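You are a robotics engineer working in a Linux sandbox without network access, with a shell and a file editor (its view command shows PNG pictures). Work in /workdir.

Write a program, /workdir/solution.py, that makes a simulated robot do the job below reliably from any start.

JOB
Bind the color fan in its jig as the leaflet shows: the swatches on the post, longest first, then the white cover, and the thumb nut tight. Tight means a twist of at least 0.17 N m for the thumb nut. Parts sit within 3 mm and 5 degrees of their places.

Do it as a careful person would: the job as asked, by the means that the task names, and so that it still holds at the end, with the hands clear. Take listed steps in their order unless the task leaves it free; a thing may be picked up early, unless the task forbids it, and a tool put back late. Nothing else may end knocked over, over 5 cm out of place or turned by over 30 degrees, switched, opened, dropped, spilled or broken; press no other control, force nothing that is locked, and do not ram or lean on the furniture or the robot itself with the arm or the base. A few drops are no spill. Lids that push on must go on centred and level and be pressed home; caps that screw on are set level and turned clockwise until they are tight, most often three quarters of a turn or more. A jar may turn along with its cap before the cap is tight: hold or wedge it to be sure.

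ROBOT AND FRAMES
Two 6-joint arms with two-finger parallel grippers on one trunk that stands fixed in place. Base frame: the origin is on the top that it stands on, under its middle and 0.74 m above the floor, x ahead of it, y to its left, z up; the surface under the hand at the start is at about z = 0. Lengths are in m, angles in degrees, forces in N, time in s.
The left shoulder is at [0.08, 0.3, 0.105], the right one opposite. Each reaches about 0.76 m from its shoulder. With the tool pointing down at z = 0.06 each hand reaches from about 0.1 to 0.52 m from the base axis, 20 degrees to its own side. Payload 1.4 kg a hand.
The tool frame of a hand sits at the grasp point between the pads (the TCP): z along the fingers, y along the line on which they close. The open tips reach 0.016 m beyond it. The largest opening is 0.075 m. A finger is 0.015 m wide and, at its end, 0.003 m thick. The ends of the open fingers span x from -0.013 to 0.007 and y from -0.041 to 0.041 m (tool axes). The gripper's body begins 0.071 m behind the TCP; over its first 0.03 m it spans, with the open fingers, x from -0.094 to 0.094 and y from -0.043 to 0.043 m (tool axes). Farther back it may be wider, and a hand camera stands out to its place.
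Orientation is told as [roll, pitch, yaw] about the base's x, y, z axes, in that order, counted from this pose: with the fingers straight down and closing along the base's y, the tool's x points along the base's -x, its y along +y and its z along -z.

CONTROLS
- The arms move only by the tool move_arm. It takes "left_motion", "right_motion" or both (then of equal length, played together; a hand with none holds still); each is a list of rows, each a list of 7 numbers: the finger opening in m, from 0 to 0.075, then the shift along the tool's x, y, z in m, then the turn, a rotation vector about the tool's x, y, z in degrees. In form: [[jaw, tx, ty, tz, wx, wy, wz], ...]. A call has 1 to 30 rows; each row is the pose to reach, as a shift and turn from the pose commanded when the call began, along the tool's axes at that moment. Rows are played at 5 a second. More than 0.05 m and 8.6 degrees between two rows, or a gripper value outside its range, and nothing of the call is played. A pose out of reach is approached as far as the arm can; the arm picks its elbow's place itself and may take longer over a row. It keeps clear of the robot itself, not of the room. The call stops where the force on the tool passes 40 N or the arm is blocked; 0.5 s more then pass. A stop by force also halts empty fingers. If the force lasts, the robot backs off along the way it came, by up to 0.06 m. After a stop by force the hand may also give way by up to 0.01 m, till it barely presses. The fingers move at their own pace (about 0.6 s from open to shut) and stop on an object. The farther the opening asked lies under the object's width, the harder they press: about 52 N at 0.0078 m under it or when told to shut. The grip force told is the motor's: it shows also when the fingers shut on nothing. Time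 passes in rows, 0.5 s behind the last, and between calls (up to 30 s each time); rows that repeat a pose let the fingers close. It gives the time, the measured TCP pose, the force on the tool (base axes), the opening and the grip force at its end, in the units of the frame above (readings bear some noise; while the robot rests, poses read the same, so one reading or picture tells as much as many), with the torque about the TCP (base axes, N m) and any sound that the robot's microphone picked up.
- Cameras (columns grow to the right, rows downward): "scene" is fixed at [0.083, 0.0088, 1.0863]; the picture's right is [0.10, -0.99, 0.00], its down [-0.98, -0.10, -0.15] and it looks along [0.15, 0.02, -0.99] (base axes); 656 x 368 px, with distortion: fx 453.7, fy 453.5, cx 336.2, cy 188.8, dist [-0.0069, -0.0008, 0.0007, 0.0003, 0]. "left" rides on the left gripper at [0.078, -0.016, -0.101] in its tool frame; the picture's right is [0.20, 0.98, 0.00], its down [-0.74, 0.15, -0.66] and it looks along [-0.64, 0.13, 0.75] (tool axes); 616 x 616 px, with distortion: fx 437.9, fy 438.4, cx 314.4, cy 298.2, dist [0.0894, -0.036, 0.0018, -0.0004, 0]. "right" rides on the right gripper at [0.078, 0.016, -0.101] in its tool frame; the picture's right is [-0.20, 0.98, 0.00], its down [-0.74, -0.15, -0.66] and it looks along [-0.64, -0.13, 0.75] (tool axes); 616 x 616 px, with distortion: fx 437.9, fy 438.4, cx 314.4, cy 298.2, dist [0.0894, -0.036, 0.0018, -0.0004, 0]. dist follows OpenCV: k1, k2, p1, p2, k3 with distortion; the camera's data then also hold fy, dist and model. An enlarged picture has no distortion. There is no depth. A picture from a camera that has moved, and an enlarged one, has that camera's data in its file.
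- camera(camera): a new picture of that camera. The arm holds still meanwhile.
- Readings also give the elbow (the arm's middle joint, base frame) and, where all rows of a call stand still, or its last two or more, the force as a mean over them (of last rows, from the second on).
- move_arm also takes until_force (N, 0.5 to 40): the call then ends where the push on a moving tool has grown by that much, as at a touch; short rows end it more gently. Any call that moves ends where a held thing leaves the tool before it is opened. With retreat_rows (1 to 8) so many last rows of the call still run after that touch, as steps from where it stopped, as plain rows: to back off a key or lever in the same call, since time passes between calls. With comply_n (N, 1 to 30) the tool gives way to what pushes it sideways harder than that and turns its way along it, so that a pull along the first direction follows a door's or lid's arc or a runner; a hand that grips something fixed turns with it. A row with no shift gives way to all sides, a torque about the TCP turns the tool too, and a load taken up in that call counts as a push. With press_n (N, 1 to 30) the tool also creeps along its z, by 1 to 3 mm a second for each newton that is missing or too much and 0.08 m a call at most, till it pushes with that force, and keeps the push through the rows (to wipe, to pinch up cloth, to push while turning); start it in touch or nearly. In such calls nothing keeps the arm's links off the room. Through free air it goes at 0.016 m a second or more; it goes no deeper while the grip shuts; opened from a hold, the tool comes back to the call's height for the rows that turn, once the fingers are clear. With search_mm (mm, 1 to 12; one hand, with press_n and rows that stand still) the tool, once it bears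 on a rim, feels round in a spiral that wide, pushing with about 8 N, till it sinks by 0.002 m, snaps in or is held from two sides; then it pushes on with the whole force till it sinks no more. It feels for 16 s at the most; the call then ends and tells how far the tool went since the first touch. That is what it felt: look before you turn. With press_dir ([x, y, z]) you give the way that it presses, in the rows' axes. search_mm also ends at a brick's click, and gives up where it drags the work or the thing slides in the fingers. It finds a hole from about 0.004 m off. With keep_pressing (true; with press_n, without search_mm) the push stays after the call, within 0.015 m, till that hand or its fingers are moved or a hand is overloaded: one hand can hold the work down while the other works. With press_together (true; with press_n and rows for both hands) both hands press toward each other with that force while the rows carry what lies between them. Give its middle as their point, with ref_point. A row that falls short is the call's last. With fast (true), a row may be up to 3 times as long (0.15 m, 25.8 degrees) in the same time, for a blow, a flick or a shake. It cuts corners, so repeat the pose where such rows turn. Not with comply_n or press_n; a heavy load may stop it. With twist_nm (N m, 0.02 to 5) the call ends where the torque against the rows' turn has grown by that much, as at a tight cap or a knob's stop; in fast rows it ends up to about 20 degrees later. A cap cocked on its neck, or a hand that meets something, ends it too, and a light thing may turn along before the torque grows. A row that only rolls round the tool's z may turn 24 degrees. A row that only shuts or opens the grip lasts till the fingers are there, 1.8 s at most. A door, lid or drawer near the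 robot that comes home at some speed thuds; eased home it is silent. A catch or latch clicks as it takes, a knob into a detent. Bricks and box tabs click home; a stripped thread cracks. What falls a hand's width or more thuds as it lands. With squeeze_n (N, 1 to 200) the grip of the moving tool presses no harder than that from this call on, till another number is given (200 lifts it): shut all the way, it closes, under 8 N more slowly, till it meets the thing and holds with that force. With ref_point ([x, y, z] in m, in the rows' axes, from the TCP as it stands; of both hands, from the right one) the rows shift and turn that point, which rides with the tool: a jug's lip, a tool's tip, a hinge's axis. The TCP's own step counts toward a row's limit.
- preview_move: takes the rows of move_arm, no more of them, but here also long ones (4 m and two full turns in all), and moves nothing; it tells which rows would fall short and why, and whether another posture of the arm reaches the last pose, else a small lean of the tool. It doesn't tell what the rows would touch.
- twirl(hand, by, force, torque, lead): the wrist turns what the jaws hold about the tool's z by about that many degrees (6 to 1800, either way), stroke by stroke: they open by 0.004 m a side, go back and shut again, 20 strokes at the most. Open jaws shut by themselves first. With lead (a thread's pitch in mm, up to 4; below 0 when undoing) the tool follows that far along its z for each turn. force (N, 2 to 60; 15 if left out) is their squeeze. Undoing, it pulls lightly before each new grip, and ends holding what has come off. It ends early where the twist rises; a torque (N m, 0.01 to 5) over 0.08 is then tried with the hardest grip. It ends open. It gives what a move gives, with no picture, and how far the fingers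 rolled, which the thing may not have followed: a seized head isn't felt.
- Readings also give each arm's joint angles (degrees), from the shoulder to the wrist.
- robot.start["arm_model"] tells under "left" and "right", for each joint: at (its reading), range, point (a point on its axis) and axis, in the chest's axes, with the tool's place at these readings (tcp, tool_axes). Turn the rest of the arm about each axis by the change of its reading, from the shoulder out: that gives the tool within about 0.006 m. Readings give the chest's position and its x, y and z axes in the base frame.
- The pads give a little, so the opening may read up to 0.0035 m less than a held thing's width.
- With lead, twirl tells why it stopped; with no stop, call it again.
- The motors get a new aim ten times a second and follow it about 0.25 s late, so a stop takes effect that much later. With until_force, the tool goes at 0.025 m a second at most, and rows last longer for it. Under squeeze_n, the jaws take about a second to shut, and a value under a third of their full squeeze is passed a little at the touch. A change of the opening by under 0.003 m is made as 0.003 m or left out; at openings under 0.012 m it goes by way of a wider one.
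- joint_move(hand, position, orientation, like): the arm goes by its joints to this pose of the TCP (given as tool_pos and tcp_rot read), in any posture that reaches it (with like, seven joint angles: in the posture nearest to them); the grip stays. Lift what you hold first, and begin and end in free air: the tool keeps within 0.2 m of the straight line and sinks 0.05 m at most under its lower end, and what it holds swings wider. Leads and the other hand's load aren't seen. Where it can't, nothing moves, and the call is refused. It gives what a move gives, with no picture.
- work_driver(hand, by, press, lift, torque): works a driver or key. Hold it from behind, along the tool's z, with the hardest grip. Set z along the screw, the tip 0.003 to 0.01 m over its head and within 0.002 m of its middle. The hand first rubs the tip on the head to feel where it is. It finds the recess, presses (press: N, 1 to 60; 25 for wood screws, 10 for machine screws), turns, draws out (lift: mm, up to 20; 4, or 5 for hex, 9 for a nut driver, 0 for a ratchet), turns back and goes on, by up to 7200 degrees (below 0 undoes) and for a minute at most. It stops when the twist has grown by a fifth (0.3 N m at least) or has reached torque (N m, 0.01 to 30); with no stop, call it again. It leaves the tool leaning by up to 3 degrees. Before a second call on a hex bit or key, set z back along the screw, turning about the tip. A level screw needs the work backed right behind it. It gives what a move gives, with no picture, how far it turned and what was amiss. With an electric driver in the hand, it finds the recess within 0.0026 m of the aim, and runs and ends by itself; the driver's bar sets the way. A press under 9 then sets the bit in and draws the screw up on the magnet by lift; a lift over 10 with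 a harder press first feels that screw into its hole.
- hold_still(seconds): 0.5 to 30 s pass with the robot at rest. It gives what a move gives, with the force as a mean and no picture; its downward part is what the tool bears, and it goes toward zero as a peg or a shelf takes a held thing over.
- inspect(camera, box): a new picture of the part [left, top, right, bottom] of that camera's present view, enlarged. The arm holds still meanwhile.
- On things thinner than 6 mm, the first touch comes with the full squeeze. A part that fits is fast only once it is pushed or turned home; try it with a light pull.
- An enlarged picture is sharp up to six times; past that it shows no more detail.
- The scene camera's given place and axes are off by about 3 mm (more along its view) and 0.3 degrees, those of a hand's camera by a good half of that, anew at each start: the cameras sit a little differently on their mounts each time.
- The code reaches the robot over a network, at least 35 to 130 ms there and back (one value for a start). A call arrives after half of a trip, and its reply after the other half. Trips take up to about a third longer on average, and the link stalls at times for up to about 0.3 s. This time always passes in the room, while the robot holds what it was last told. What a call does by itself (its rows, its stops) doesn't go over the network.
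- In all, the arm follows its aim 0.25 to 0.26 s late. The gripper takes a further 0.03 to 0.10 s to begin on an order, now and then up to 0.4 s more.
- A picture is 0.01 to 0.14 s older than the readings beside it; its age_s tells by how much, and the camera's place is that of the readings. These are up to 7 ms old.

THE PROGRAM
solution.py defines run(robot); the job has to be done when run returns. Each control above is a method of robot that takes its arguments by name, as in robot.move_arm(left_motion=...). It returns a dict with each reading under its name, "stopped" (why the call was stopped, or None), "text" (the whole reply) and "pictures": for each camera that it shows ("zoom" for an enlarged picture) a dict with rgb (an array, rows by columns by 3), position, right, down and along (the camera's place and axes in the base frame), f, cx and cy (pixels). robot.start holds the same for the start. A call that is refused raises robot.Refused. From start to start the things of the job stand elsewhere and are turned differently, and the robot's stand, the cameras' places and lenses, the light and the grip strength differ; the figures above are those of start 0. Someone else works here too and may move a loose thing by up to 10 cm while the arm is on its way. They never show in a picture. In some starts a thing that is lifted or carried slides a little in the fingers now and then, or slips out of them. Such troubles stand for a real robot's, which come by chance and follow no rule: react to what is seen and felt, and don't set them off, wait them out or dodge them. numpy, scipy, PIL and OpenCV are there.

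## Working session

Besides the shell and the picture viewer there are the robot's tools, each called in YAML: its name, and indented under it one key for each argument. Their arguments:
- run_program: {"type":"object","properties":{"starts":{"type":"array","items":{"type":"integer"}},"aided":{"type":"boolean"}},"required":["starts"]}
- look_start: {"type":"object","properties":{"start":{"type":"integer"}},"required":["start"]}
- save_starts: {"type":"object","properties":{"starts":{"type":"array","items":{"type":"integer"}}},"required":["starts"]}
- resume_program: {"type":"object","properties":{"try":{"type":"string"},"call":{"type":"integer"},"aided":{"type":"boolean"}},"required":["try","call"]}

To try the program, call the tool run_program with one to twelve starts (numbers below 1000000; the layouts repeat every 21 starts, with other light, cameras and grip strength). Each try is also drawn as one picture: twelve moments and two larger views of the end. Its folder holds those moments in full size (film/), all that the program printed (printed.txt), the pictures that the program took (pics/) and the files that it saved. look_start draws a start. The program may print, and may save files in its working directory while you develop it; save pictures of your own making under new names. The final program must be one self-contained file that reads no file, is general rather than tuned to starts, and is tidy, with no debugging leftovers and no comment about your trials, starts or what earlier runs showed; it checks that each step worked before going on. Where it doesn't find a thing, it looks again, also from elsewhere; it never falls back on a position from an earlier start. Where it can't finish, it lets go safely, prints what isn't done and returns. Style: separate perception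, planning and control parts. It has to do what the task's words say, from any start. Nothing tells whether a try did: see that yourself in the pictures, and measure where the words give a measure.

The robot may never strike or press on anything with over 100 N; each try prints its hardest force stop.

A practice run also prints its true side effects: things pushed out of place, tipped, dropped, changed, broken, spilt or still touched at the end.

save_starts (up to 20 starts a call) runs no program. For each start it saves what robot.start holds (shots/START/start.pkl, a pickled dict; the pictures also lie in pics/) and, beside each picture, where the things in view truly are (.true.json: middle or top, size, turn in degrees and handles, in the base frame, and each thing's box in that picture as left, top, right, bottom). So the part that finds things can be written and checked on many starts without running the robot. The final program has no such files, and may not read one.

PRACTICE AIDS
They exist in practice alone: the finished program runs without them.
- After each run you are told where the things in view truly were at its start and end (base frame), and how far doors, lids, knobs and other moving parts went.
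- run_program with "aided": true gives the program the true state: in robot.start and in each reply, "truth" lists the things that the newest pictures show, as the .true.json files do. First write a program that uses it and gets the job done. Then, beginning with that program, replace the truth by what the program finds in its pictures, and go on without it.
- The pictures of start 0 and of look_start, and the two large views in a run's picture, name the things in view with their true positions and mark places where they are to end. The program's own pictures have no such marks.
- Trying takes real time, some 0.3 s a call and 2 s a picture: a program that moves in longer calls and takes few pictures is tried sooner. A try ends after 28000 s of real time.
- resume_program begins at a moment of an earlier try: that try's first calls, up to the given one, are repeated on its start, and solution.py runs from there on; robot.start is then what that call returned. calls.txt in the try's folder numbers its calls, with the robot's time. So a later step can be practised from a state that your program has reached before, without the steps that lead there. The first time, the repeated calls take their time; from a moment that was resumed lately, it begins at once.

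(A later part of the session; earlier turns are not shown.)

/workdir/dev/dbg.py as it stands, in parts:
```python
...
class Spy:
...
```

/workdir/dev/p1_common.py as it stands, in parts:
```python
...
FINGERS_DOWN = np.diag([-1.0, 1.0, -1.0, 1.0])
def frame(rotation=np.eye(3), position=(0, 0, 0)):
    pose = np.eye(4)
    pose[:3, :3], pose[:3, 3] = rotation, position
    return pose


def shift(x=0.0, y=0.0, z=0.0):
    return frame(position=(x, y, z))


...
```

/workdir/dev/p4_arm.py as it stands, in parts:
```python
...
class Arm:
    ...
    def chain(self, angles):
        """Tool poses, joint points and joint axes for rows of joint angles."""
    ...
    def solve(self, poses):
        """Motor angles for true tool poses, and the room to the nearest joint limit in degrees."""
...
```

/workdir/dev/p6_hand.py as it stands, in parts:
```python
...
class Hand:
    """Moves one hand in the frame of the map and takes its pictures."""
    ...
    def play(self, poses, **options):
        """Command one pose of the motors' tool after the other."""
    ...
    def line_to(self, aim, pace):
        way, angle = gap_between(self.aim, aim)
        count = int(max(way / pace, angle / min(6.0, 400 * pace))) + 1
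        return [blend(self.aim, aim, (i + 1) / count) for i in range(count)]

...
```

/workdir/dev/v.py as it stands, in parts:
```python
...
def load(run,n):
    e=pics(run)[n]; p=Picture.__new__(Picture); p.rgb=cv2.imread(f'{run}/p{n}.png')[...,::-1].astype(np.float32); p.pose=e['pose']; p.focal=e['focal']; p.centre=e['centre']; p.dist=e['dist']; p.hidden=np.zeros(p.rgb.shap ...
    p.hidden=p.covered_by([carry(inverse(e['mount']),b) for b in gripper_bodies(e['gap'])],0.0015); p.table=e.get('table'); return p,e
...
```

```bash
cd /workdir/runs; sed -n '/#94 PLAN/,/#113/p' 015_start3/log.txt | cut -c1-200; grep "^ *[0-9.]* 1\(0[0-9]\|1[0-3]\) .*move" 015_start3/calls.log | cut -c1-270;  sed -n '/#371 PLAN/,/#384/p' 015_start19/log.txt | cut -c1-200; python ../dev/v.py 015_start3 28 33; cp ../m.png ../m1.png; python ../dev/v.py 015_start19 124 39 40 41 42 78
```

```text
#94 PLAN yellow swatch left x0 h0 p-0 r0 d2.5 
 locate p28 (150 212 13.3 y-82.2 l0.5) 0.96 en 34/42 ho 24/24 si 138/138
 follow (150 213 12.0 y-81.9 l0.2) tips [-0.7 -0.3 39.6] p29 0.99 en 39/42 ho 24/24 si 138/138
 follow (150 213 12.0 y-82.0 l0.2) tips [-0.7 -0.3 39.6] p30 0.99 en 39/42 ho 24/24 si 138/138
 follow (150 213 12.0 y-81.9 l0.2) tips [-0.7 -0.3 39.6] p31 0.99 en 39/42 ho 24/24 si 138/138
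 follow (150 213 12.0 y-82.0 l0.2) tips [-0.7 -0.3 39.6] p32 0.99 en 39/42 ho 24/24 si 138/138
 follow (150 213 12.0 y-82.0 l0.2) tips [-0.8 -0.3 39.5] p33 0.99 en 39/42 ho 24/24 si 138/138
   ! pick the fingers missed the yellow swatch
Trying again: the fingers missed the yellow swatch.
#113 PLAN yellow swatch left x0 h0 p-0 r0 d2.5 
 2.1 100 137.9 move_arm l 11x jaw 50 [-0.9, 1.0, 30.1] [-0.1, 0.1, -0.1]  -> [145.0, 211.7, 68.8] [-1.6, 1.0, -79.6] F [-0.6, -0.2, 0.8] T [-0.01, 0.03, -0.03] q [53.8, -22.5, 135.6, 68.6, 89.0, -25.7] 49.9 0.0  left hand out of reach, approached as far as the arm can: 
 1.9 102 138.9 move_arm l 13x jaw 50 [-1.0, 1.2, 36.1] [-0.1, 0.1, -0.1]  -> [145.0, 211.8, 68.8] [-1.6, 1.1, -79.6] F [-0.2, 0.0, 0.3] T [0.0, 0.0, -0.01] q [53.8, -22.5, 135.6, 68.6, 89.0, -25.7] 49.9 0.0  left hand out of reach, approached as far as the arm can: row 
 2.7 104 140.2 move_arm l 15x jaw 50 [-1.1, 1.3, 42.1] [-0.1, 0.1, -0.1]  -> [145.0, 211.8, 68.8] [-1.6, 1.1, -79.6] F [-0.5, -0.8, 0.4] T [-0.01, 0.04, 0.0] q [53.8, -22.5, 135.6, 68.6, 89.0, -25.7] 49.9 0.1  left hand out of reach, approached as far as the arm can: ro
 2.8 106 141.4 move_arm l 15x jaw 50 [-1.1, 1.3, 42.1] [-0.1, 0.1, -0.1]  -> [145.0, 211.8, 68.8] [-1.6, 1.1, -79.6] F [-0.6, 0.9, 1.2] T [0.01, 0.02, 0.01] q [53.8, -22.5, 135.6, 68.6, 89.0, -25.7] 49.9 0.1  left hand out of reach, approached as far as the arm can: row
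 2.8 108 142.7 move_arm l 15x jaw 50 [-1.2, 1.3, 42.1] [-0.2, 0.0, -0.1]  -> [144.9, 211.8, 68.7] [-1.6, 1.1, -79.6] F [-1.0, 0.4, 1.4] T [0.0, -0.02, -0.01] q [53.8, -22.5, 135.6, 68.6, 89.0, -25.7] 49.9 0.2  left hand out of reach, approached as far as the arm can: ro
 3.4 109 144.1 move_arm l 3x jaw 0 [0.0, 0.0, 0.0] [0.0, 0.0, 0.0]  -> [144.6, 212.5, 67.5] [-1.7, 1.6, -79.6] F [0.5, 0.2, 0.1] T [0.01, 0.02, -0.03] q [53.9, -22.0, 135.7, 68.5, 89.2, -25.7] 0.0 39.4  
 4.3 110 145.8 move_arm l 3x jaw 50 [0.0, 0.0, 0.0] [0.0, 0.0, 0.0]  -> [145.0, 212.1, 67.6] [-1.5, 1.4, -79.6] F [0.4, 0.3, 0.4] T [-0.04, 0.03, -0.03] q [53.9, -22.1, 135.7, 68.4, 89.2, -25.7] 50.4 0.1  
13.9 111 151.1 move_arm l 30x jaw 50 [4.5, -3.3, -118.2] [0.2, -0.0, 0.1]  -> [145.4, 213.1, 151.6] [-1.5, 1.3, -79.6] F [0.9, 1.2, -1.0] T [-0.05, -0.02, 0.01] q [53.6, -22.5, 116.7, 87.6, 89.3, -26.0] 50.4 0.1  left hand out of reach, approached as far as the arm can:
 3.9 112 152.0 move_arm l 27x jaw 50 [4.0, -3.4, -106.3] [0.2, -0.0, 0.1]  -> [146.4, 212.7, 151.8] [-1.8, 1.1, -79.5] F [-1.8, -0.6, -2.2] T [0.04, 0.0, 0.04] q [53.0, -22.3, 116.5, 87.6, 88.9, -26.6] 50.4 0.1  left hand out of reach, approached as far as the arm can: 
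 3.1 113 153.0 move_arm l 2x jaw 50 [8.3, -4.3, -15.5] [-4.1, -8.3, 0.1]  -> [140.4, 219.5, 168.0] [2.3, -7.4, -79.8] F [-0.8, -0.3, -1.8] T [-0.08, 0.0, -0.03] q [53.2, -31.7, 116.4, 87.6, 88.8, -26.4] 50.4 0.0  
#371 PLAN white cover right x25 h0 p-20 r0 d2.5 
 locate p120 (265 -420 11.3 y-71.3 l1.5) 1.00 en 42/42 ho 24/24 si 96/96
 follow (265 -419 11.5 y-71.1 l0.5) tips [26.8 -2.3 23.9] p121 1.00 en 42/42 ho 24/24 si 96/96
 follow (266 -418 11.3 y-71.0 l0.9) tips [24.1 -0.4 12.6] p122 1.00 en 42/42 ho 24/24 si 96/96
 follow (266 -419 11.0 y-71.1 l1.1) tips [25.4  0.4  5.5] p123 1.00 en 42/42 ho 24/24 si 96/96
   ! follow the white cover is not where it was a moment ago
   ! pick the white cover is not where it was a moment ago
Trying again: the white cover is not where it was a moment ago.
#384 PLAN white cover right x25 h0 p-20 r0 d2.5 
```

View /workdir/m.png

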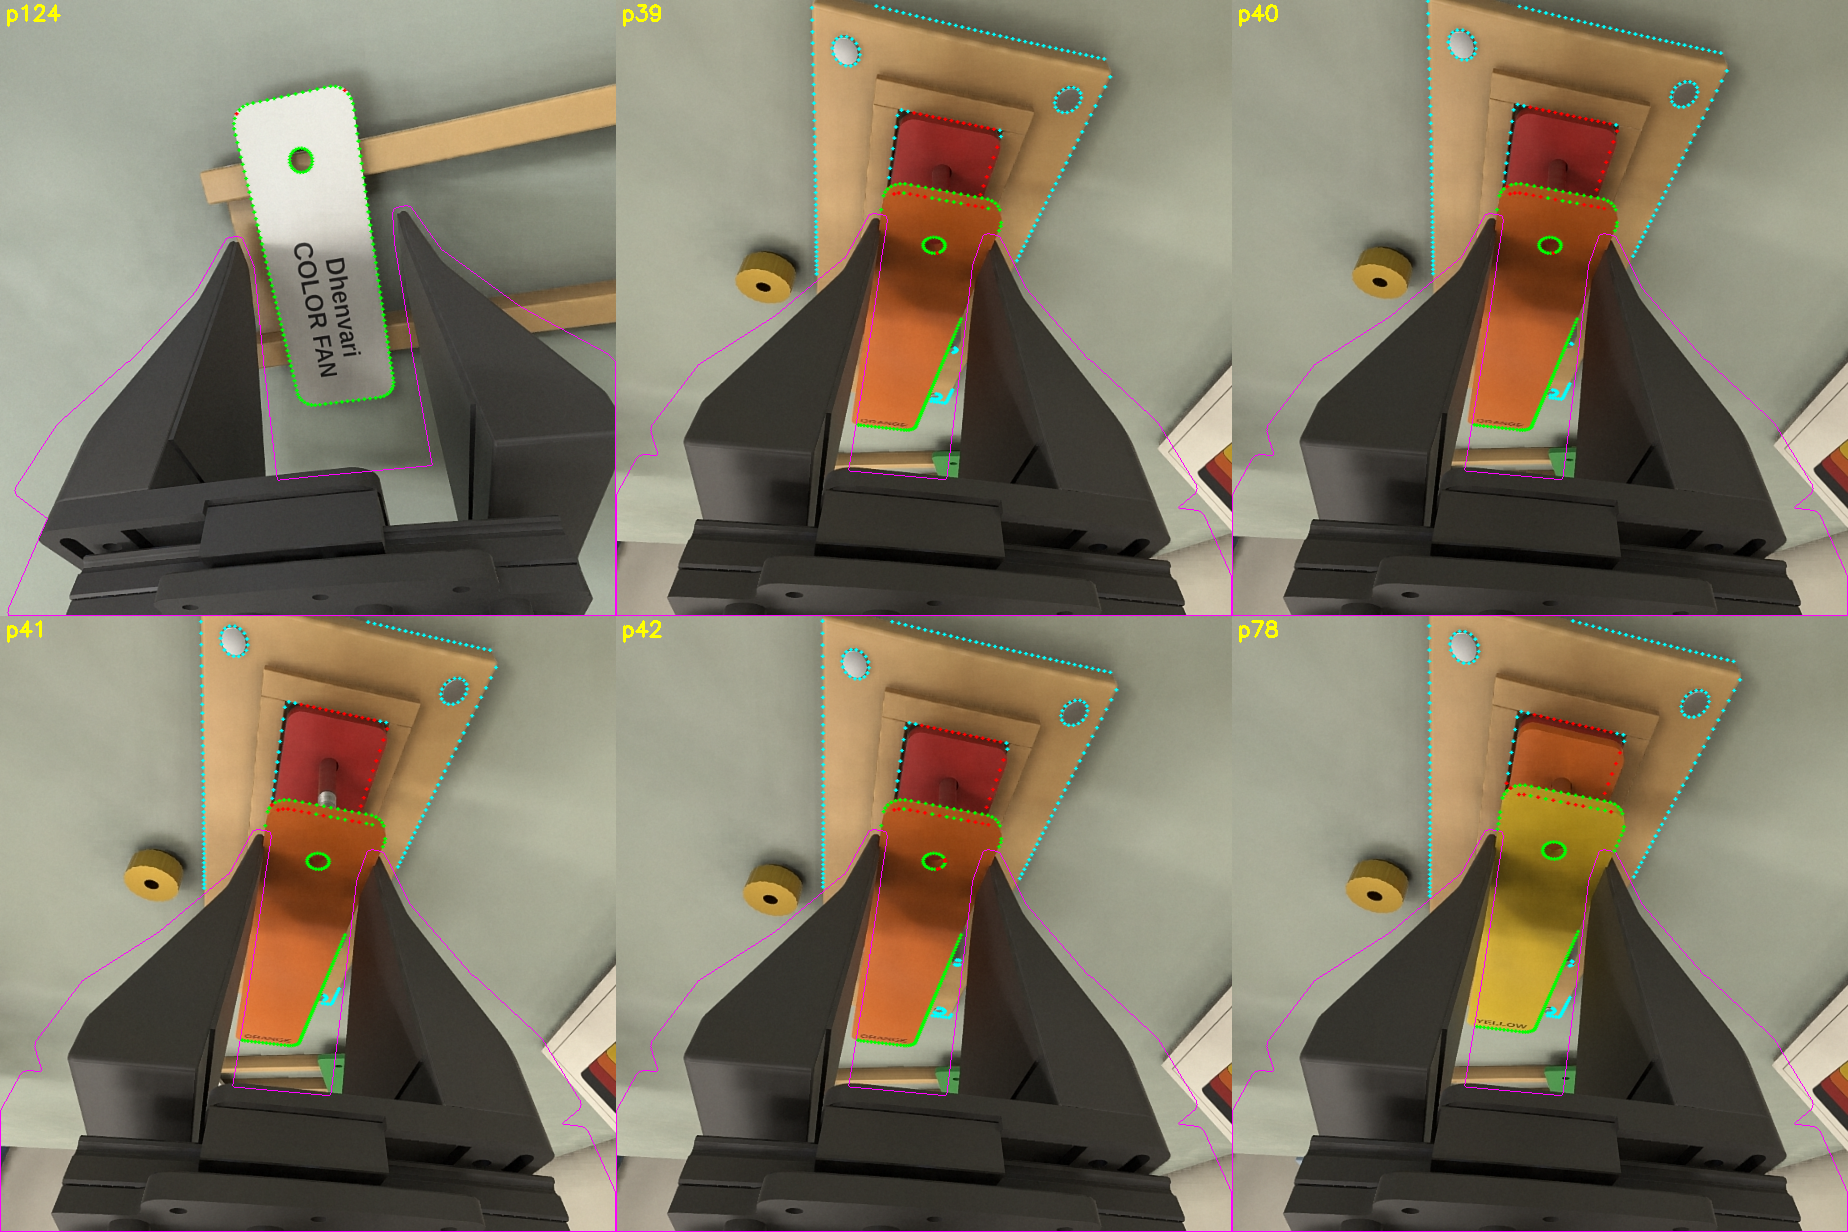

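```bash
cd /workdir/runs; grep "^ *[0-9.]* \(9[5-9]\|100\) .*move" 015_start3/calls.log | cut -c1-700; grep -h "out of reach" 015_start*/calls.log | sed 's/.*left hand out/left hand out/; s/.*right hand out/right hand out/' | cut -c1-260 | sed 's/[0-9.]\+/N/g' | sort | uniq -c | sort -rn | head -5; python - <<'E'
import pickle
s=pickle.load(open('/workdir/shots/3/start.pkl','rb'))
print(s['arm_model']['left']['range'], s['arm_model']['left']['at'])
E
```

```text
 3.6 95 132.0 move_arm l 3x jaw 50 [0.0, 0.0, 0.0] [0.0, 0.0, 0.0]  -> [266.2, -35.0, 103.8] [-1.9, -9.1, -88.2] F [-0.8, 1.2, -0.3] T [-0.06, -0.01, 0.0] q [58.9, 29.5, 71.1, 72.3, 83.9, -29.0] 49.9 0.0  
 6.1 96 134.7 move_arm l 10x jaw 50 [251.1, -113.8, -20.7] [-0.7, 10.1, -8.9]  -> [144.9, 211.6, 88.1] [-1.6, 1.1, -79.8] F [3.7, -2.4, 2.6] T [0.02, 0.01, -0.04] q [53.9, -23.0, 131.4, 73.3, 89.1, -25.9] 49.9 0.0  
 6.2 98 136.8 move_arm l 5x jaw 50 [-2.2, 2.1, 37.3] [0.1, 0.1, -0.1]  -> [145.0, 211.7, 68.8] [-1.6, 1.0, -79.6] F [-0.5, 0.2, 0.9] T [0.03, 0.01, 0.02] q [53.8, -22.5, 135.6, 68.6, 89.0, -25.7] 49.9 0.0  left hand out of reach, approached as far as the arm can: row 4 (row 4: the arm would meet the robot's body; short by 0.009 m and 0.0 degrees)
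 2.1 100 137.9 move_arm l 11x jaw 50 [-0.9, 1.0, 30.1] [-0.1, 0.1, -0.1]  -> [145.0, 211.7, 68.8] [-1.6, 1.0, -79.6] F [-0.6, -0.2, 0.8] T [-0.01, 0.03, -0.03] q [53.8, -22.5, 135.6, 68.6, 89.0, -25.7] 49.9 0.0  left hand out of reach, approached as far as the arm can: row 1 (row 1: the arm would meet the robot's body; short by 0.003 m and 0.0 degrees)
     24 left hand out of reach, approached as far as the arm can: row N (row N: the arm would meet the robot's body; short by N m and N degrees)
      8 left hand out of reach, approached as far as the arm can: row N (row N: joint N at its end (N is at the shoulder); short by N m and N degrees)
[[-148.0, 173.0], [-88.0, 118.0], [0.0, 0.0], [2.0, 175.0], [-88.0, 88.0], [2.0, 178.0], [-118.0, 118.0]] [0.37, 25.86, 0.0, 74.07, 81.58, 89.82, 0.4]
```

```bash
cd /workdir/dev; cat build.sh; ls; cat ed.py
```

```text
#!/bin/bash
# usage: build.sh part1 part2 ...   (names in dev/ without .py)
cd /workdir; : > solution.py
for f in "$@"; do cat dev/$f.py >> solution.py; done
python -m py_compile solution.py && echo built $(wc -l < solution.py)
b.sh
build.sh
cal1.pkl
dbg.py
e1.py
e2.py
e3.py
e4.py
ed.py
kin.py
mont.py
p1_common.py
p1b_shapes.py
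p2_fit.py
p3_outline.py
p3b_map.py
p4_arm.py
p5_plan.py
p6_hand.py
p7_job.py
reach.py
rect.py
trace.py
v.py
x1.py
x2.py
x3.py
x4.py
x5.py
x6.py
x7.py
x8.py
xbase.py
y1.py
y10.py
y2.py
y3.py
y4.py
y5.py
y6.py
y7.py
y8.py
y9.py
z1.py
z2.py
z3.py
zoomlog.py
def sub(f,a,b,n=1):
    f='/workdir/dev/'+f+'.py'; s=open(f).read(); assert a in s,(f,a); open(f,'w').write(s.replace(a,b) if n==0 else s.replace(a,b,n))
def cut(f,a,b,new):
    f='/workdir/dev/'+f+'.py'; s=open(f).read(); i=s.index(a); j=s.index(b,i) if b else len(s); open(f,'w').write(s[:i]+new+s[j:])
```

```bash
cd /workdir/dev; cat > e5.py <<'E'

def run(robot):
    R=Spy(robot); rd={k:v for k,v in robot.start.items() if k!='pictures'}; out=open('log.txt','w',buffering=1); LOG=[]
    H={s:Hand(R,s,rd) for s in('left','right')}
    def ik(h,pose):
        e=h.arm.errors; h.arm.errors=e*0; q,room=h.arm.solve([pose]); h.arm.errors=e; return q[0]
    def jm(h,pos,rot):
        h.note(R.joint_move(hand=h.side,position=pos,orientation=rot)); h.aim=frame(Rotation.from_euler('xyz',rot,degrees=True).as_matrix(),pos)@FINGERS_DOWN; note(h,'jm')
    def note(h,tag):
        qa,qr=ik(h,h.aim),ik(h,h.read); LOG.append((h.side,tag,qa,qr,h.angles,h.aim,h.read)); pickle.dump(LOG,open('log.pkl','wb'))
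        print(h.side[0],'%-8s'%tag,'lag',np.degrees(qr-qa).round(2),'xyz',((h.read-h.aim)[:3,3]*1e3).round(1),'q',np.degrees(h.angles).round(0),file=out)
    def go(h,qs,tag): h.play(list(h.arm.chain(np.array(qs))[0])); note(h,tag)
    def tests(h):
        q=ik(h,h.aim); s=np.radians([1,-1,-1,1,1,1])
        for sign in (1,-1):
            q=q+sign*2*s; go(h,[q-sign*s,q],'big%d'%sign)
            for i in range(3): q=q+sign*0.15*s; go(h,[q],'on')
            for i in range(6): q=q-sign*0.2*s*[1,1,1,2,2,2]; go(h,[q],'back')
        h.note(R.hold_still(seconds=2)); note(h,'hold')
        for k in range(2):
            q=q+(1,-1)[k]*2*s; go(h,[q],'big')
            amp=np.radians([1,1,1.5,2.5,2.5,2.5])*np.sign(s)
            go(h,[q+amp*a*(-1)**(i+k) for i,a in enumerate((1,.8,.6,.45,.3,.2,.1)) for _ in range(2)]+[q],'dither')
        for dz in (0.02,-0.01,-0.003,-0.003,-0.003,0.003,0.003,0.003):
            h.play(h.line_to(shift(z=dz)@h.aim,0.004)); note(h,'z%.0f'%(dz*1e3))
    h=H['right']; jm(h,[0.30,-0.08,0.125],[0,0,90]); tests(h); jm(h,[0.2,-0.35,0.15],[0,0,0])
    h=H['left']; jm(h,[0.31,-0.085,0.115],[0,-10,-90]); tests(h)
E
./build.sh p1_common p1b_shapes p2_fit p3_outline p3b_map p4_arm p5_plan p6_hand dbg e5
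```

```text
built 1418
```

run_program:
  starts: [0,19]
  aided: true

```text
start 0: the program ran to its end; ended at 72 s after 69 calls; force stops 0; side effects: none; picture: runs/016_start0/film.png
truly, at the start (base frame, m): red swatch middle [0.441, -0.379, 0.014], turned -95.0 degrees; orange swatch middle [0.342, 0.127, 0.014], turned -81.0 degrees; yellow swatch middle [0.207, 0.106, 0.014], turned -81.0 degrees; green swatch middle [0.509, -0.385, 0.014], turned -95.0 degrees; blue swatch middle [0.274, 0.116, 0.014], turned -81.0 degrees; fan front cover middle [0.374, -0.373, 0.014], turned -95.0 degrees; thumb nut middle [0.456, -0.057, 0.008], turned 171.0 degrees; drying rest middle [0.441, -0.379, 0.006], turned -95.0 degrees; fan back cover middle [0.318, -0.1, 0.028], turned -90.0 degrees; drying rest middle [0.274, 0.116, 0.006], turned -81.0 degrees; fan leaflet middle [0.602, -0.032, 0.133], turned -93.0 degrees
truly, at the end (base frame, m): red swatch middle [0.441, -0.379, 0.014], turned -95.0 degrees; orange swatch middle [0.342, 0.127, 0.014], turned -81.0 degrees; yellow swatch middle [0.207, 0.106, 0.014], turned -81.0 degrees; green swatch middle [0.509, -0.385, 0.014], turned -95.0 degrees; fan front cover middle [0.374, -0.373, 0.014], turned -95.0 degrees; thumb nut middle [0.456, -0.057, 0.008], turned 171.0 degrees; fan back cover middle [0.318, -0.1, 0.028], turned -90.0 degrees; drying rest middle [0.274, 0.116, 0.006], turned -81.0 degrees; drying rest middle [0.441, -0.379, 0.006], turned -95.0 degrees; fan leaflet middle [0.602, -0.032, 0.133], turned -93.0 degrees

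start 19: the program ran to its end; ended at 75 s after 69 calls; force stops 0; side effects: none; picture: runs/016_start19/film.png
truly, at the start (base frame, m): red swatch middle [0.342, -0.428, 0.014], turned -71.0 degrees; orange swatch middle [0.311, 0.122, 0.014], turned -96.0 degrees; yellow swatch middle [0.176, 0.136, 0.014], turned -96.0 degrees; green swatch middle [0.406, -0.406, 0.014], turned -71.0 degrees; blue swatch middle [0.244, 0.129, 0.014], turned -96.0 degrees; fan front cover middle [0.277, -0.449, 0.014], turned -71.0 degrees; thumb nut middle [0.25, -0.157, 0.008], turned -53.0 degrees; drying rest middle [0.342, -0.428, 0.006], turned -71.0 degrees; fan back cover middle [0.318, -0.15, 0.028], turned -90.0 degrees; drying rest middle [0.244, 0.129, 0.006], turned -96.0 degrees; fan leaflet middle [0.589, -0.076, 0.133], turned -76.0 degrees
truly, at the end (base frame, m): red swatch middle [0.342, -0.428, 0.014], turned -71.0 degrees; orange swatch middle [0.311, 0.122, 0.014], turned -96.0 degrees; yellow swatch middle [0.176, 0.136, 0.014], turned -96.0 degrees; green swatch middle [0.406, -0.406, 0.014], turned -71.0 degrees; blue swatch middle [0.244, 0.129, 0.014], turned -96.0 degrees; fan front cover middle [0.277, -0.449, 0.014], turned -71.0 degrees; thumb nut middle [0.25, -0.157, 0.008], turned -53.0 degrees; fan back cover middle [0.318, -0.15, 0.028], turned -90.0 degrees; drying rest middle [0.342, -0.428, 0.006], turned -71.0 degrees; drying rest middle [0.244, 0.129, 0.006], turned -96.0 degrees; fan leaflet middle [0.598, -0.098, 0.133], turned -77.0 degrees
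```

```bash
cd /workdir/runs; cat 016_start0/log.txt | cut -c1-110 | sed 's/  */ /g; s/q \[.*//' ; echo; grep -v "^r" 016_start19/log.txt | sed 's/  */ /g; s/q \[.*//'; grep -h "leant\|stopped\|reach" 016_start*/calls.log | cut -c1-400
```

```text
r jm lag [-0.03 0.09 0.06 -0.87 -0.25 -0.03] xyz [ 1.9 2.9 -1.3] 
r big1 lag [-0.23 0.26 0.22 -0.04 -0.18 -0.35] xyz [ 0.5 -0.9 -2.3] 
r on lag [-0.24 0.38 -0.09 0.23 -0.39 -0.37] xyz [ 0.2 -0.5 -1.8] 
r on lag [-0.07 0.18 -0.08 -0.01 0.01 -0.31] xyz [ 0.8 0.1 -0.6] 
r on lag [-0.15 0.44 -0.04 -0.02 -0.15 -0.39] xyz [ 0.9 0.1 -2.2] 
r back lag [-0.12 0.17 -0.17 0.13 -0.09 -0.15] xyz [ 0.5 -0.2 -0.2] 
r back lag [ 0.09 0.01 -0.14 0.05 0.4 0.26] xyz [ 0.5 -0.1 0.8] 
r back lag [ 0.05 -0.17 -0.03 -0.02 0.14 -0.06] xyz [ 0.2 -0. 1.1] 
r back lag [ 0.15 -0.09 0.02 0.19 0.3 0.35] xyz [-0.8 -0.6 0.6] 
r back lag [ 0.1 -0.11 -0.25 0.29 0.12 0.11] xyz [-0.4 -0.1 1.7] 
r back lag [-0.06 -0.1 -0.2 0.07 -0.05 0.17] xyz [0.3 0.2 1.4] 
r big-1 lag [ 0.16 -0.47 0.23 -0.11 0.05 0.06] xyz [-0.9 0.2 1.6] 
r on lag [ 0.21 -0.54 0.45 -0.2 0.13 0.2 ] xyz [-1.5 -0.2 1.2] 
r on lag [ 0.11 -0.22 0.15 -0.02 0.06 0.09] xyz [-0.8 -0.1 0.6] 
r on lag [ 0.16 -0.39 0.12 -0.03 0.28 0.15] xyz [-0.5 -0.2 1.7] 
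r back lag [ 0.12 -0.14 0.29 -0.26 0.23 0.31] xyz [-0.3 -0.1 -0.4] 
r back lag [-0.06 0.02 0.57 -0.4 -0.17 -0.17] xyz [-0.5 -0.4 -2.6] 
r back lag [-0.08 0.15 0.1 -0.07 -0.01 0.11] xyz [ 0.2 -0.4 -1.2] 
r back lag [-0.08 0.19 0.28 -0.36 -0.19 -0.19] xyz [ 0.3 0.3 -2.4] 
r back lag [-0.02 0.13 0.12 -0.06 -0.1 -0.32] xyz [-0. -0. -1.2] 
r back lag [-0.12 -0.02 0.31 -0.23 -0.36 -0.22] xyz [-0.3 0. -1.4] 
r hold lag [-0.14 -0.07 0.38 -0.33 -0.42 -0.24] xyz [-0.3 0.1 -1.5] 
r big lag [-0.04 -0.01 0.22 -0.05 -0.15 -0.17] xyz [-0.4 -0.3 -0.9] 
r dither lag [ 0.1 0.09 -0.17 0.42 0.13 0.06] xyz [-0.8 -0.6 0.5] 
r big lag [ 0.04 -0.24 -0. 0.1 0.15 0.14] xyz [-0.3 -0.5 1.4] 
r dither lag [ 0.03 0.13 -0.13 0.14 -0.01 -0.17] xyz [ 0. 0.1 -0.1] 
r z20 lag [-0.09 -0.23 0.31 -0.16 -0.07 -0.19] xyz [-0.1 -0.7 -0.1] 
r z-10 lag [ 0.02 0.08 -0.41 0.39 -0.07 -0.08] xyz [-0.2 0.2 1.3] 
r z-3 lag [-0.04 0.13 -0.37 0.37 -0.01 -0.04] xyz [ 0.1 -0.2 0.9] 
r z-3 lag [-0.06 0.18 -0.43 0.46 -0.08 -0.06] xyz [ 0. -0.2 0.9] 
r z-3 lag [-0.04 0.16 -0.17 0.3 -0.01 -0.04] xyz [-0.2 -0.5 0. ] 
r z3 lag [-0.04 0.18 0.18 0.07 -0.02 -0.04] xyz [-0.5 -0.8 -1.6] 
r z3 lag [-0.09 0.15 -0.19 0.12 -0.07 -0.09] xyz [0.5 0. 0. ] 
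r z3 lag [ 0.02 0.09 -0.03 0.15 -0.08 -0.08] xyz [-0.5 -0.1 -0.3] 
r jm lag [-0.11 0.15 -0.07 -0.35 0.24 -0.11] xyz [ 1.5 -1.5 -0.3] 
l jm lag [ 0.35 0.23 0.24 -2.81 -0.01 0.28] xyz [ 3.4 -11.2 -2.6] 
l big1 lag [-0.17 -1.14 2.89 -4.12 -0.05 -0.09] xyz [ 5.9 -7.6 -2.7] 
l on lag [-0.02 -1.6 3.63 -4.44 -0.05 -0.11] xyz [ 4.5 -7.6 -2.3] 
l on lag [-0.04 -1.48 2.96 -4.54 -0.21 -0.24] xyz [ 5.4 -9.8 -0.3] 
l on lag [-0.14 -1.64 3.91 -4.69 -0.39 -0.3 ] xyz [ 4.7 -8. -3.1] 
l back lag [ 0.03 -1.73 3.68 -4.28 0.05 0.06] xyz [ 3.8 -6.9 -1.5] 
l back lag [ 0.26 -1.35 2.13 -4.12 0.3 0.03] xyz [ 4.6 -10.5 2.4] 
l back lag [ 0.03 -1.07 2.04 -3.62 -0.1 0.24] xyz [ 4.3 -8.6 0.4] 
l back lag [ 0.16 -1.25 2.33 -3.52 0.3 0.16] xyz [ 3.7 -7.5 0.5] 
l back lag [ 0.13 -0.71 0.97 -3.34 0.11 -0.05] xyz [ 5.2 -10.2 2.2] 
l back lag [ 0.24 -0.15 -0.18 -2.88 0.53 0.28] xyz [ 5.9 -11.2 2.8] 
l big-1 lag [ 0.12 -0.66 0.67 -1.17 0.37 0.22] xyz [ 1.6 -2.5 2.4] 
l on lag [ 0.24 -0.59 0.96 -0.9 0.45 0.35] xyz [-0.2 -1.2 0.6] 
l on lag [ 0.15 -0.26 -0.1 -0.86 0.31 0.33] xyz [ 1.6 -3.5 2.5] 
l on lag [ 0.23 -0.13 -0.21 -0.67 0.46 0.46] xyz [ 1.1 -3.2 1.9] 
l back lag [ 0.01 -0.06 0.8 -0.95 0.13 0.05] xyz [ 1.1 -1.3 -2.9] 
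l back lag [-0.02 0.47 -1. -1.18 -0.01 -0.01] xyz [ 4.4 -6.6 0.6] 
l back lag [-0.11 0.33 -0.24 -1.82 -0.2 -0. ] xyz [ 4.8 -7. -1.5] 
l back lag [-0.13 -0.43 1.16 -1.98 -0.04 -0.38] xyz [ 3.8 -3.8 -1.5] 
l back lag [-0.12 0.2 -0.03 -2.5 -0.05 -0.17] xyz [ 6.6 -8.6 -1.3] 
l back lag [-0.21 0.52 -0.56 -2.74 -0.49 -0.5 ] xyz [ 7.7 -11.1 -1.5] 
l hold lag [-0.21 0.57 -0.66 -2.69 -0.49 -0.5 ] xyz [ 7.7 -11.2 -1.5] 
l big lag [-0.2 -0.82 2.07 -3.96 -0.25 -0.07] xyz [ 6.4 -9.2 -1.7] 
l dither lag [ 0.43 -2.5 4.02 -4.08 1.09 1.17] xyz [ 1.7 -5.1 3. ] 
l big lag [ 0.53 -3.61 5.31 -2.42 1.23 1.37] xyz [-4.4 4.3 5.6] 
l dither lag [ 0.47 -3.04 4.44 -2.09 1.36 1.3 ] xyz [-3. 3.7 4.9] 
l z20 lag [ 0.47 -12.41 25.66 -16.38 1.38 1.29] xyz [ 2.1 -4.6 -5.7] 
l z-10 lag [ 0.47 -7.34 15.6 -8.5 1.41 1.37] xyz [-4.8 6.7 -7.9] 
l z-3 lag [ 0.42 -6.38 13.52 -7.47 1.35 1.33] xyz [-4.3 6.4 -7.2] 
l z-3 lag [ 0.41 -6.32 13.48 -7.53 1.21 1.32] xyz [-5. 6.9 -8.1] 
l z-3 lag [ 0.47 -5.61 11.99 -6.8 1.31 1.38] xyz [-4.8 6.2 -7.5] 
l z3 lag [ 0.41 -6.57 13.31 -7.61 1.27 1.36] xyz [-4.4 6.3 -5.5] 
l z3 lag [ 0.36 -7.25 14.23 -8.19 1.28 1.35] xyz [-3.7 5.9 -3.6] 
l z3 lag [ 0.4 -8.15 16.18 -9.11 1.23 1.27] xyz [-4.3 6.2 -4.3] 

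l jm lag [ 0.18 0.5 -1.46 -1.47 -0.08 0.23] xyz [ 3.9 -9.7 2.3] 
l big1 lag [-0.06 -1.05 2.95 -3.31 -0.31 -0.17] xyz [ 2.8 -5.4 -3.9] 
l on lag [-0.03 -1.64 3.83 -3.57 -0.06 -0.34] xyz [ 2.5 -3.9 -3.1] 
l on lag [-0.06 -1.49 3.69 -3.66 -0.2 -0.35] xyz [ 2.9 -4.7 -3.7] 
l on lag [-0.15 -1.58 3.59 -3.71 -0. -0.01] xyz [ 3.9 -4.5 -2.4] 
l back lag [ 0.02 -1.76 3.96 -3.21 0.16 0.09] xyz [ 1.5 -2.1 -2.8] 
l back lag [ 0.05 -1.03 1.6 -2.91 0.02 0.2 ] xyz [ 3.5 -6.9 1.8] 
l back lag [ 0.13 -1.09 1.24 -2.6 0.34 0.11] xyz [ 3.5 -6.4 3.8] 
l back lag [ 0.06 -0.7 1.12 -2.35 -0.01 0. ] xyz [ 3. -6.1 1.1] 
l back lag [ 0.2 -0.77 1.01 -2.2 0.45 0.26] xyz [ 2.8 -5.7 2.2] 
l back lag [ 0.13 0.25 -0.49 -1.64 0.27 0.11] xyz [ 4. -7.3 0.6] 
l big-1 lag [ 0.09 0.12 -0.68 -0.06 0.1 0.03] xyz [ 0.8 -2.1 1.9] 
l on lag [ 0.16 -0.16 0.25 -0.21 0.19 0.13] xyz [-0.6 -0.6 0.2] 
l on lag [ 0.15 -0.24 0.71 -0.27 0.18 0.27] xyz [-1.3 0.4 -1.1] 
l on lag [ 0.12 -0.48 0.23 -0.16 0.32 0.19] xyz [-0.2 -0.1 2.8] 
l back lag [ 0.22 -0.21 0.79 -0.36 0.03 -0.08] xyz [-1.8 -0.3 -1.7] 
l back lag [ 0.08 -0.03 -0.01 -0.38 -0.13 -0.15] xyz [ 0.1 -2. 0.3] 
l back lag [-0.17 -0.04 0.28 -0.79 -0.16 -0.09] xyz [ 2.2 -1.7 -0.8] 
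l back lag [-0.16 0.02 0.59 -0.72 -0.34 -0.33] xyz [ 1.2 -1. -2.7] 
l back lag [-0.16 -0.38 1.37 -1.2 -0.2 -0.13] xyz [ 1.3 -0.6 -2.8] 
l back lag [-0.09 -0.5 1.17 -1.79 0.09 -0.08] xyz [ 3.2 -3.1 -1. ] 
l hold lag [-0.15 -0.33 1.05 -1.64 -0.03 -0.16] xyz [ 3.2 -2.8 -1.8] 
l big lag [ 0.1 -1.91 4.21 -3.48 -0.09 0.15] xyz [ 0.5 -3.1 -2.7] 
l dither lag [ 0.11 -1.69 3.91 -3.17 -0.07 0.14] xyz [ 0.2 -2.8 -3.1] 
l big lag [ 0.24 -2.51 4.81 -3.06 0.27 0.21] xyz [-1.7 0.3 -0.8] 
l dither lag [-0.16 -1.85 3.55 -2. 0.1 -0.33] xyz [ 0.6 2.4 -0.6] 
l z20 lag [-0.17 -4.05 10.71 -8.48 0.07 0.02] xyz [ 3.6 -2.8 -14.4] 
l z-10 lag [-0.15 -5.61 14.39 -8.84 0.09 0.05] xyz [ -0.1 2.9 -16.1] 
l z-3 lag [-0.18 -4.69 12.53 -7.9 0.09 0.03] xyz [ 0.2 2.8 -16. ] 
l z-3 lag [-0.09 -4.75 12.42 -7.73 0.1 0.11] xyz [ -1.2 3.7 -15.6] 
l z-3 lag [-0.09 -3.93 10.63 -6.89 0.12 0.03] xyz [ -0.5 2.7 -14.6] 
l z3 lag [-0.14 -4.64 11.73 -7.59 0.04 0.01] xyz [ -0.1 2.5 -13.5] 
l z3 lag [-0.24 -5.69 13.43 -8.46 0.02 0.03] xyz [ 0.2 3.3 -12.2] 
l z3 lag [-0.13 -6.21 14.45 -9.02 0.11 0.04] xyz [ 0.1 2.4 -11.8] 
 2.7 59 59.7 move_arm l 15x jaw 75 [0.0, 0.0, 0.0] [0.0, 0.0, 0.0]  -> [299.6, -92.1, 141.7] [4.4, -12.5, -89.6] F [1.3, -2.8, 1.2] T [-0.23, -0.17, -0.04] q [60.4, 45.9, 35.5, 85.6, 87.8, -28.5] 75.1 0.1  left hand out of reach, approached as far as the arm can: row 1 (row 1: joint 4 at its end (1 is at the shoulder); short by 0.009 m and 1.0 degrees)
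 4.6 62 65.7 move_arm l 6x jaw 75 [-3.5, 0.0, -19.7] [0.0, 0.0, 0.0]  -> [312.1, -89.6, 129.3] [2.8, -12.3, -89.5] F [0.0, -0.7, -0.8] T [-0.32, -0.2, -0.01] q [58.4, 47.7, 34.9, 85.4, 86.1, -30.3] 75.1 0.1  left hand out of reach, approached as far as the arm can: row 4 (row 4: joint 4 at its end (1 is at the shoulder); short by 0.005 m and 0.0 degrees)
 3.0 59 63.2 move_arm l 15x jaw 75 [0.0, 0.0, 0.0] [0.0, 0.0, 0.0]  -> [298.1, -89.8, 135.6] [2.8, -11.6, -90.2] F [1.4, -1.3, 0.9] T [-0.07, -0.05, -0.02] q [60.1, 46.5, 35.6, 86.4, 86.7, -29.4] 75.0 0.1  left hand out of reach, approached as far as the arm can: row 1 (row 1: joint 4 at its end (1 is at the shoulder); short by 0.017 m and 3.0 degrees)
 5.3 62 68.8 move_arm l 5x jaw 75 [-3.5, 0.0, -19.7] [0.0, 0.0, 0.0]  -> [313.6, -87.8, 120.6] [1.1, -11.6, -90.0] F [5.0, -7.3, 2.8] T [-0.1, -0.06, -0.02] q [57.8, 49.1, 34.4, 86.0, 84.8, -31.6] 75.0 0.1  left hand out of reach, approached as far as the arm can: row 3 (row 3: joint 4 at its end (1 is at the shoulder); short by 0.005 m and 0.0 degrees)
```

```bash
cd /workdir/runs; python - <<'E'
import pickle,numpy as np
np.set_printoptions(precision=1,suppress=True,linewidth=200)
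for r in('016_start0','016_start19'):
    L=pickle.load(open(r+'/log.pkl','rb'))
    for s,tag,qa,qr,q,aim,read in L:
        if tag in('jm','big1','big-1','hold','z20'): print(r[4:],s,tag,np.degrees(qa),np.degrees(q))
E
grep " joint_move" 016_start19/calls.log | cut -c1-330
```

```text
start0 right jm [ 47.7  18.7  82.7  78.6  90.  -42.3] [ 47.7  18.8  82.7  77.8  89.8 -42.3]
start0 right big1 [ 49.7  16.7  80.7  80.6  92.  -40.3] [ 49.5  17.   81.   80.5  91.8 -40.6]
start0 right big-1 [ 47.   19.4  83.5  76.6  88.1 -44.2] [ 47.2  19.   83.7  76.5  88.1 -44.2]
start0 right hold [ 47.7  18.7  82.7  78.6  90.  -42.3] [ 47.6  18.7  83.   78.3  89.6 -42.5]
start0 right z20 [ 47.7  19.1  77.7  83.2  90.  -42.3] [ 47.6  19.   77.8  83.2  90.  -42.5]
start0 right jm [-15.2 -17.5 113.6  83.9  90.  -15.2] [-15.2 -17.3 113.6  83.5  90.3 -15.3]
start0 left jm [ 58.   50.4  33.5  87.7  84.7 -31.6] [ 58.3  50.5  33.8  84.8  84.7 -31.3]
start0 left big1 [ 60.   48.4  31.5  89.7  86.7 -29.6] [ 59.8  47.1  34.7  85.4  86.7 -29.7]
start0 left big-1 [ 57.2  51.1  34.2  85.7  82.8 -33.6] [ 57.3  50.5  34.8  84.6  83.1 -33.4]
start0 left hold [ 58.   50.4  33.5  87.7  84.7 -31.6] [ 57.8  50.8  33.   84.9  84.3 -32.1]
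start0 left z20 [ 58.   60.3   9.1 101.8  84.7 -31.6] [ 58.4  47.7  34.9  85.4  86.1 -30.3]
start19 right jm [ 47.7  18.7  82.7  78.5  90.  -42.3] [ 47.7  18.8  82.8  77.8  89.6 -42.3]
start19 right big1 [ 49.7  16.7  80.7  80.5  92.  -40.3] [ 49.8  17.   80.9  80.6  91.9 -40.3]
start19 right big-1 [ 47.   19.5  83.5  76.6  88.1 -44.2] [ 47.1  19.2  83.6  76.6  88.2 -44. ]
start19 right hold [ 47.7  18.7  82.7  78.5  90.  -42.3] [ 47.4  19.   82.5  78.8  89.5 -42.7]
start19 right z20 [ 47.7  19.1  77.6  83.2  90.  -42.3] [ 47.7  18.9  77.8  83.1  90.  -42.3]
start19 right jm [-15.2 -17.5 113.6  83.8  90.  -15.2] [-15.2 -17.2 113.4  83.6  90.3 -15. ]
start19 left jm [ 57.9  50.3  33.5  87.7  84.7 -31.7] [ 58.1  50.6  32.4  86.   84.6 -31.5]
start19 left big1 [ 59.9  48.3  31.5  89.7  86.7 -29.7] [ 59.9  47.3  34.4  86.4  86.3 -29.8]
start19 left big-1 [ 57.2  51.1  34.2  85.7  82.8 -33.6] [ 57.3  51.1  33.8  85.5  82.8 -33.5]
start19 left hold [ 57.9  50.3  33.5  87.7  84.7 -31.7] [ 57.8  50.   34.5  86.   84.7 -31.8]
start19 left z20 [ 57.9  53.3  23.5  94.6  84.7 -31.7] [ 57.8  49.1  34.4  86.   84.8 -31.6]
 4.4 1 1.4 joint_move r  {'hand': 'right', 'position': [0.3, -0.08, 0.125], 'orientation': [0, 0, 90]} -> [301.0, -77.7, 123.6] [-0.1, -0.7, 90.0] F [3.4, 3.7, 1.8] T [0.01, -0.04, -0.03] q [47.7, 18.8, 82.8, 77.8, 89.6, -42.3] 75.0 0.0  
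 4.7 35 39.7 joint_move r  {'hand': 'right', 'position': [0.2, -0.35, 0.15], 'orientation': [0, 0, 0]} -> [201.8, -351.4, 150.0] [-0.4, -0.1, -0.2] F [3.8, 0.7, 3.6] T [0.0, 0.04, -0.06] q [-15.2, -17.2, 113.4, 83.6, 90.3, -15.0] 75.0 0.0  
 4.4 36 41.2 joint_move l  {'hand': 'left', 'position': [0.31, -0.085, 0.115], 'orientation': [0, -10, -90]} -> [313.9, -94.7, 117.3] [1.2, -12.1, -90.2] F [2.3, -7.1, 2.3] T [-0.16, -0.13, 0.08] q [58.1, 50.6, 32.4, 86.0, 84.6, -31.5] 75.0 0.0  
```

View /workdir/runs/016_start19/film.png

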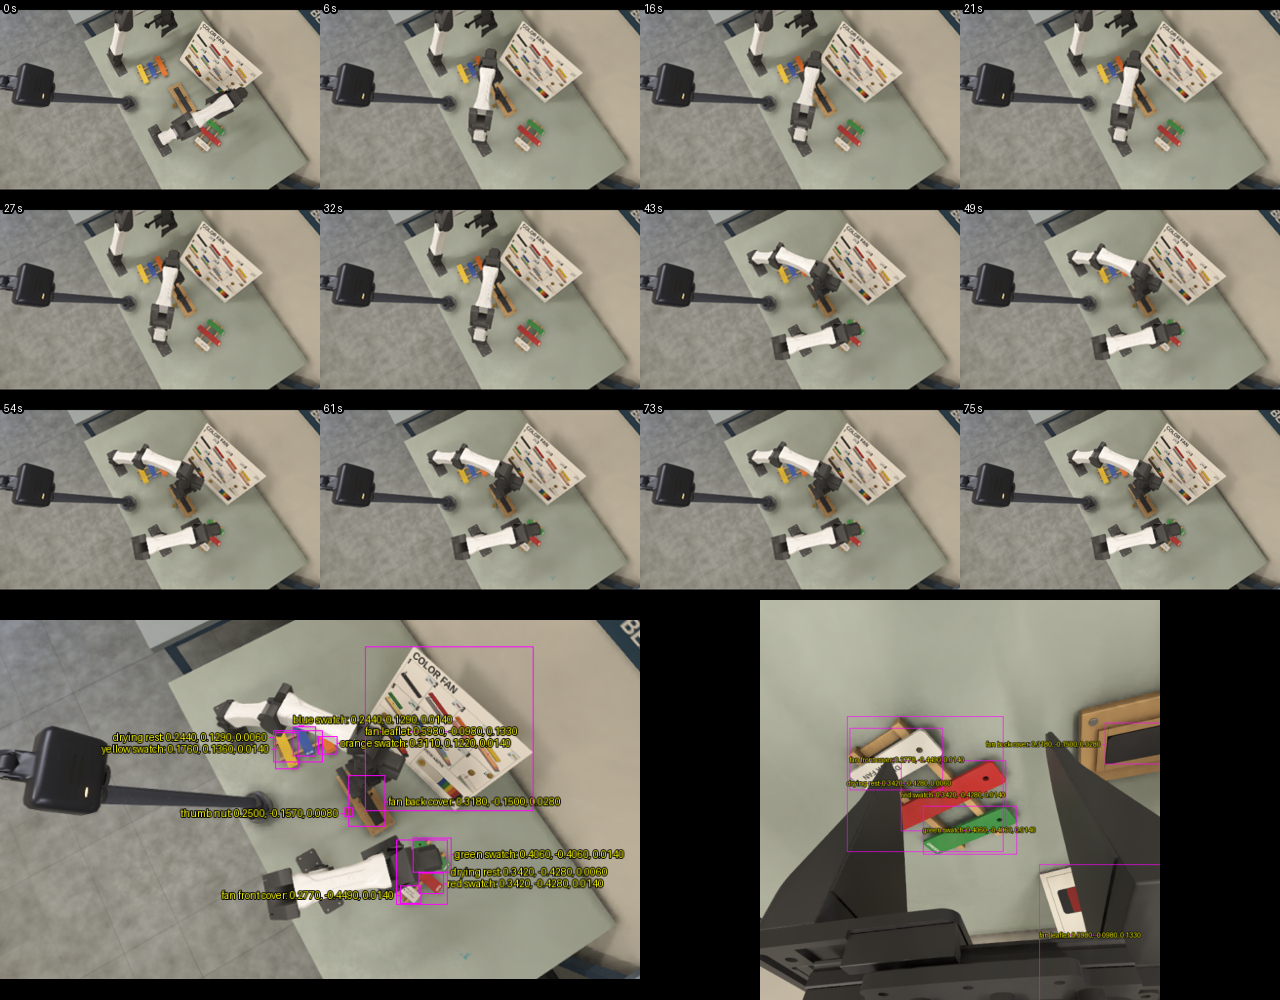

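```bash
cd /workdir; python - <<'E'
import cv2,glob,numpy as np,json
fs=sorted(glob.glob('runs/015_start5/film/*')); print(fs[-4:])
a=cv2.imread(glob.glob('shots/5/pics/*scene.png')[0]); b=cv2.imread(fs[-3]); c=cv2.imread(fs[-1])
h=420
cv2.imwrite('m.png',np.hstack([cv2.resize(i,(int(i.shape[1]*h/i.shape[0]),h)) for i in (a,b)]))
for t in json.load(open(glob.glob('shots/5/pics/*scene.true.json')[0])): print(str(t)[:150])
E
```

```text
['runs/015_start5/film/08_0s.png', 'runs/015_start5/film/09_2s.png', 'runs/015_start5/film/10_2s.png', 'runs/015_start5/film/11_2s.png']
time_s
things
```

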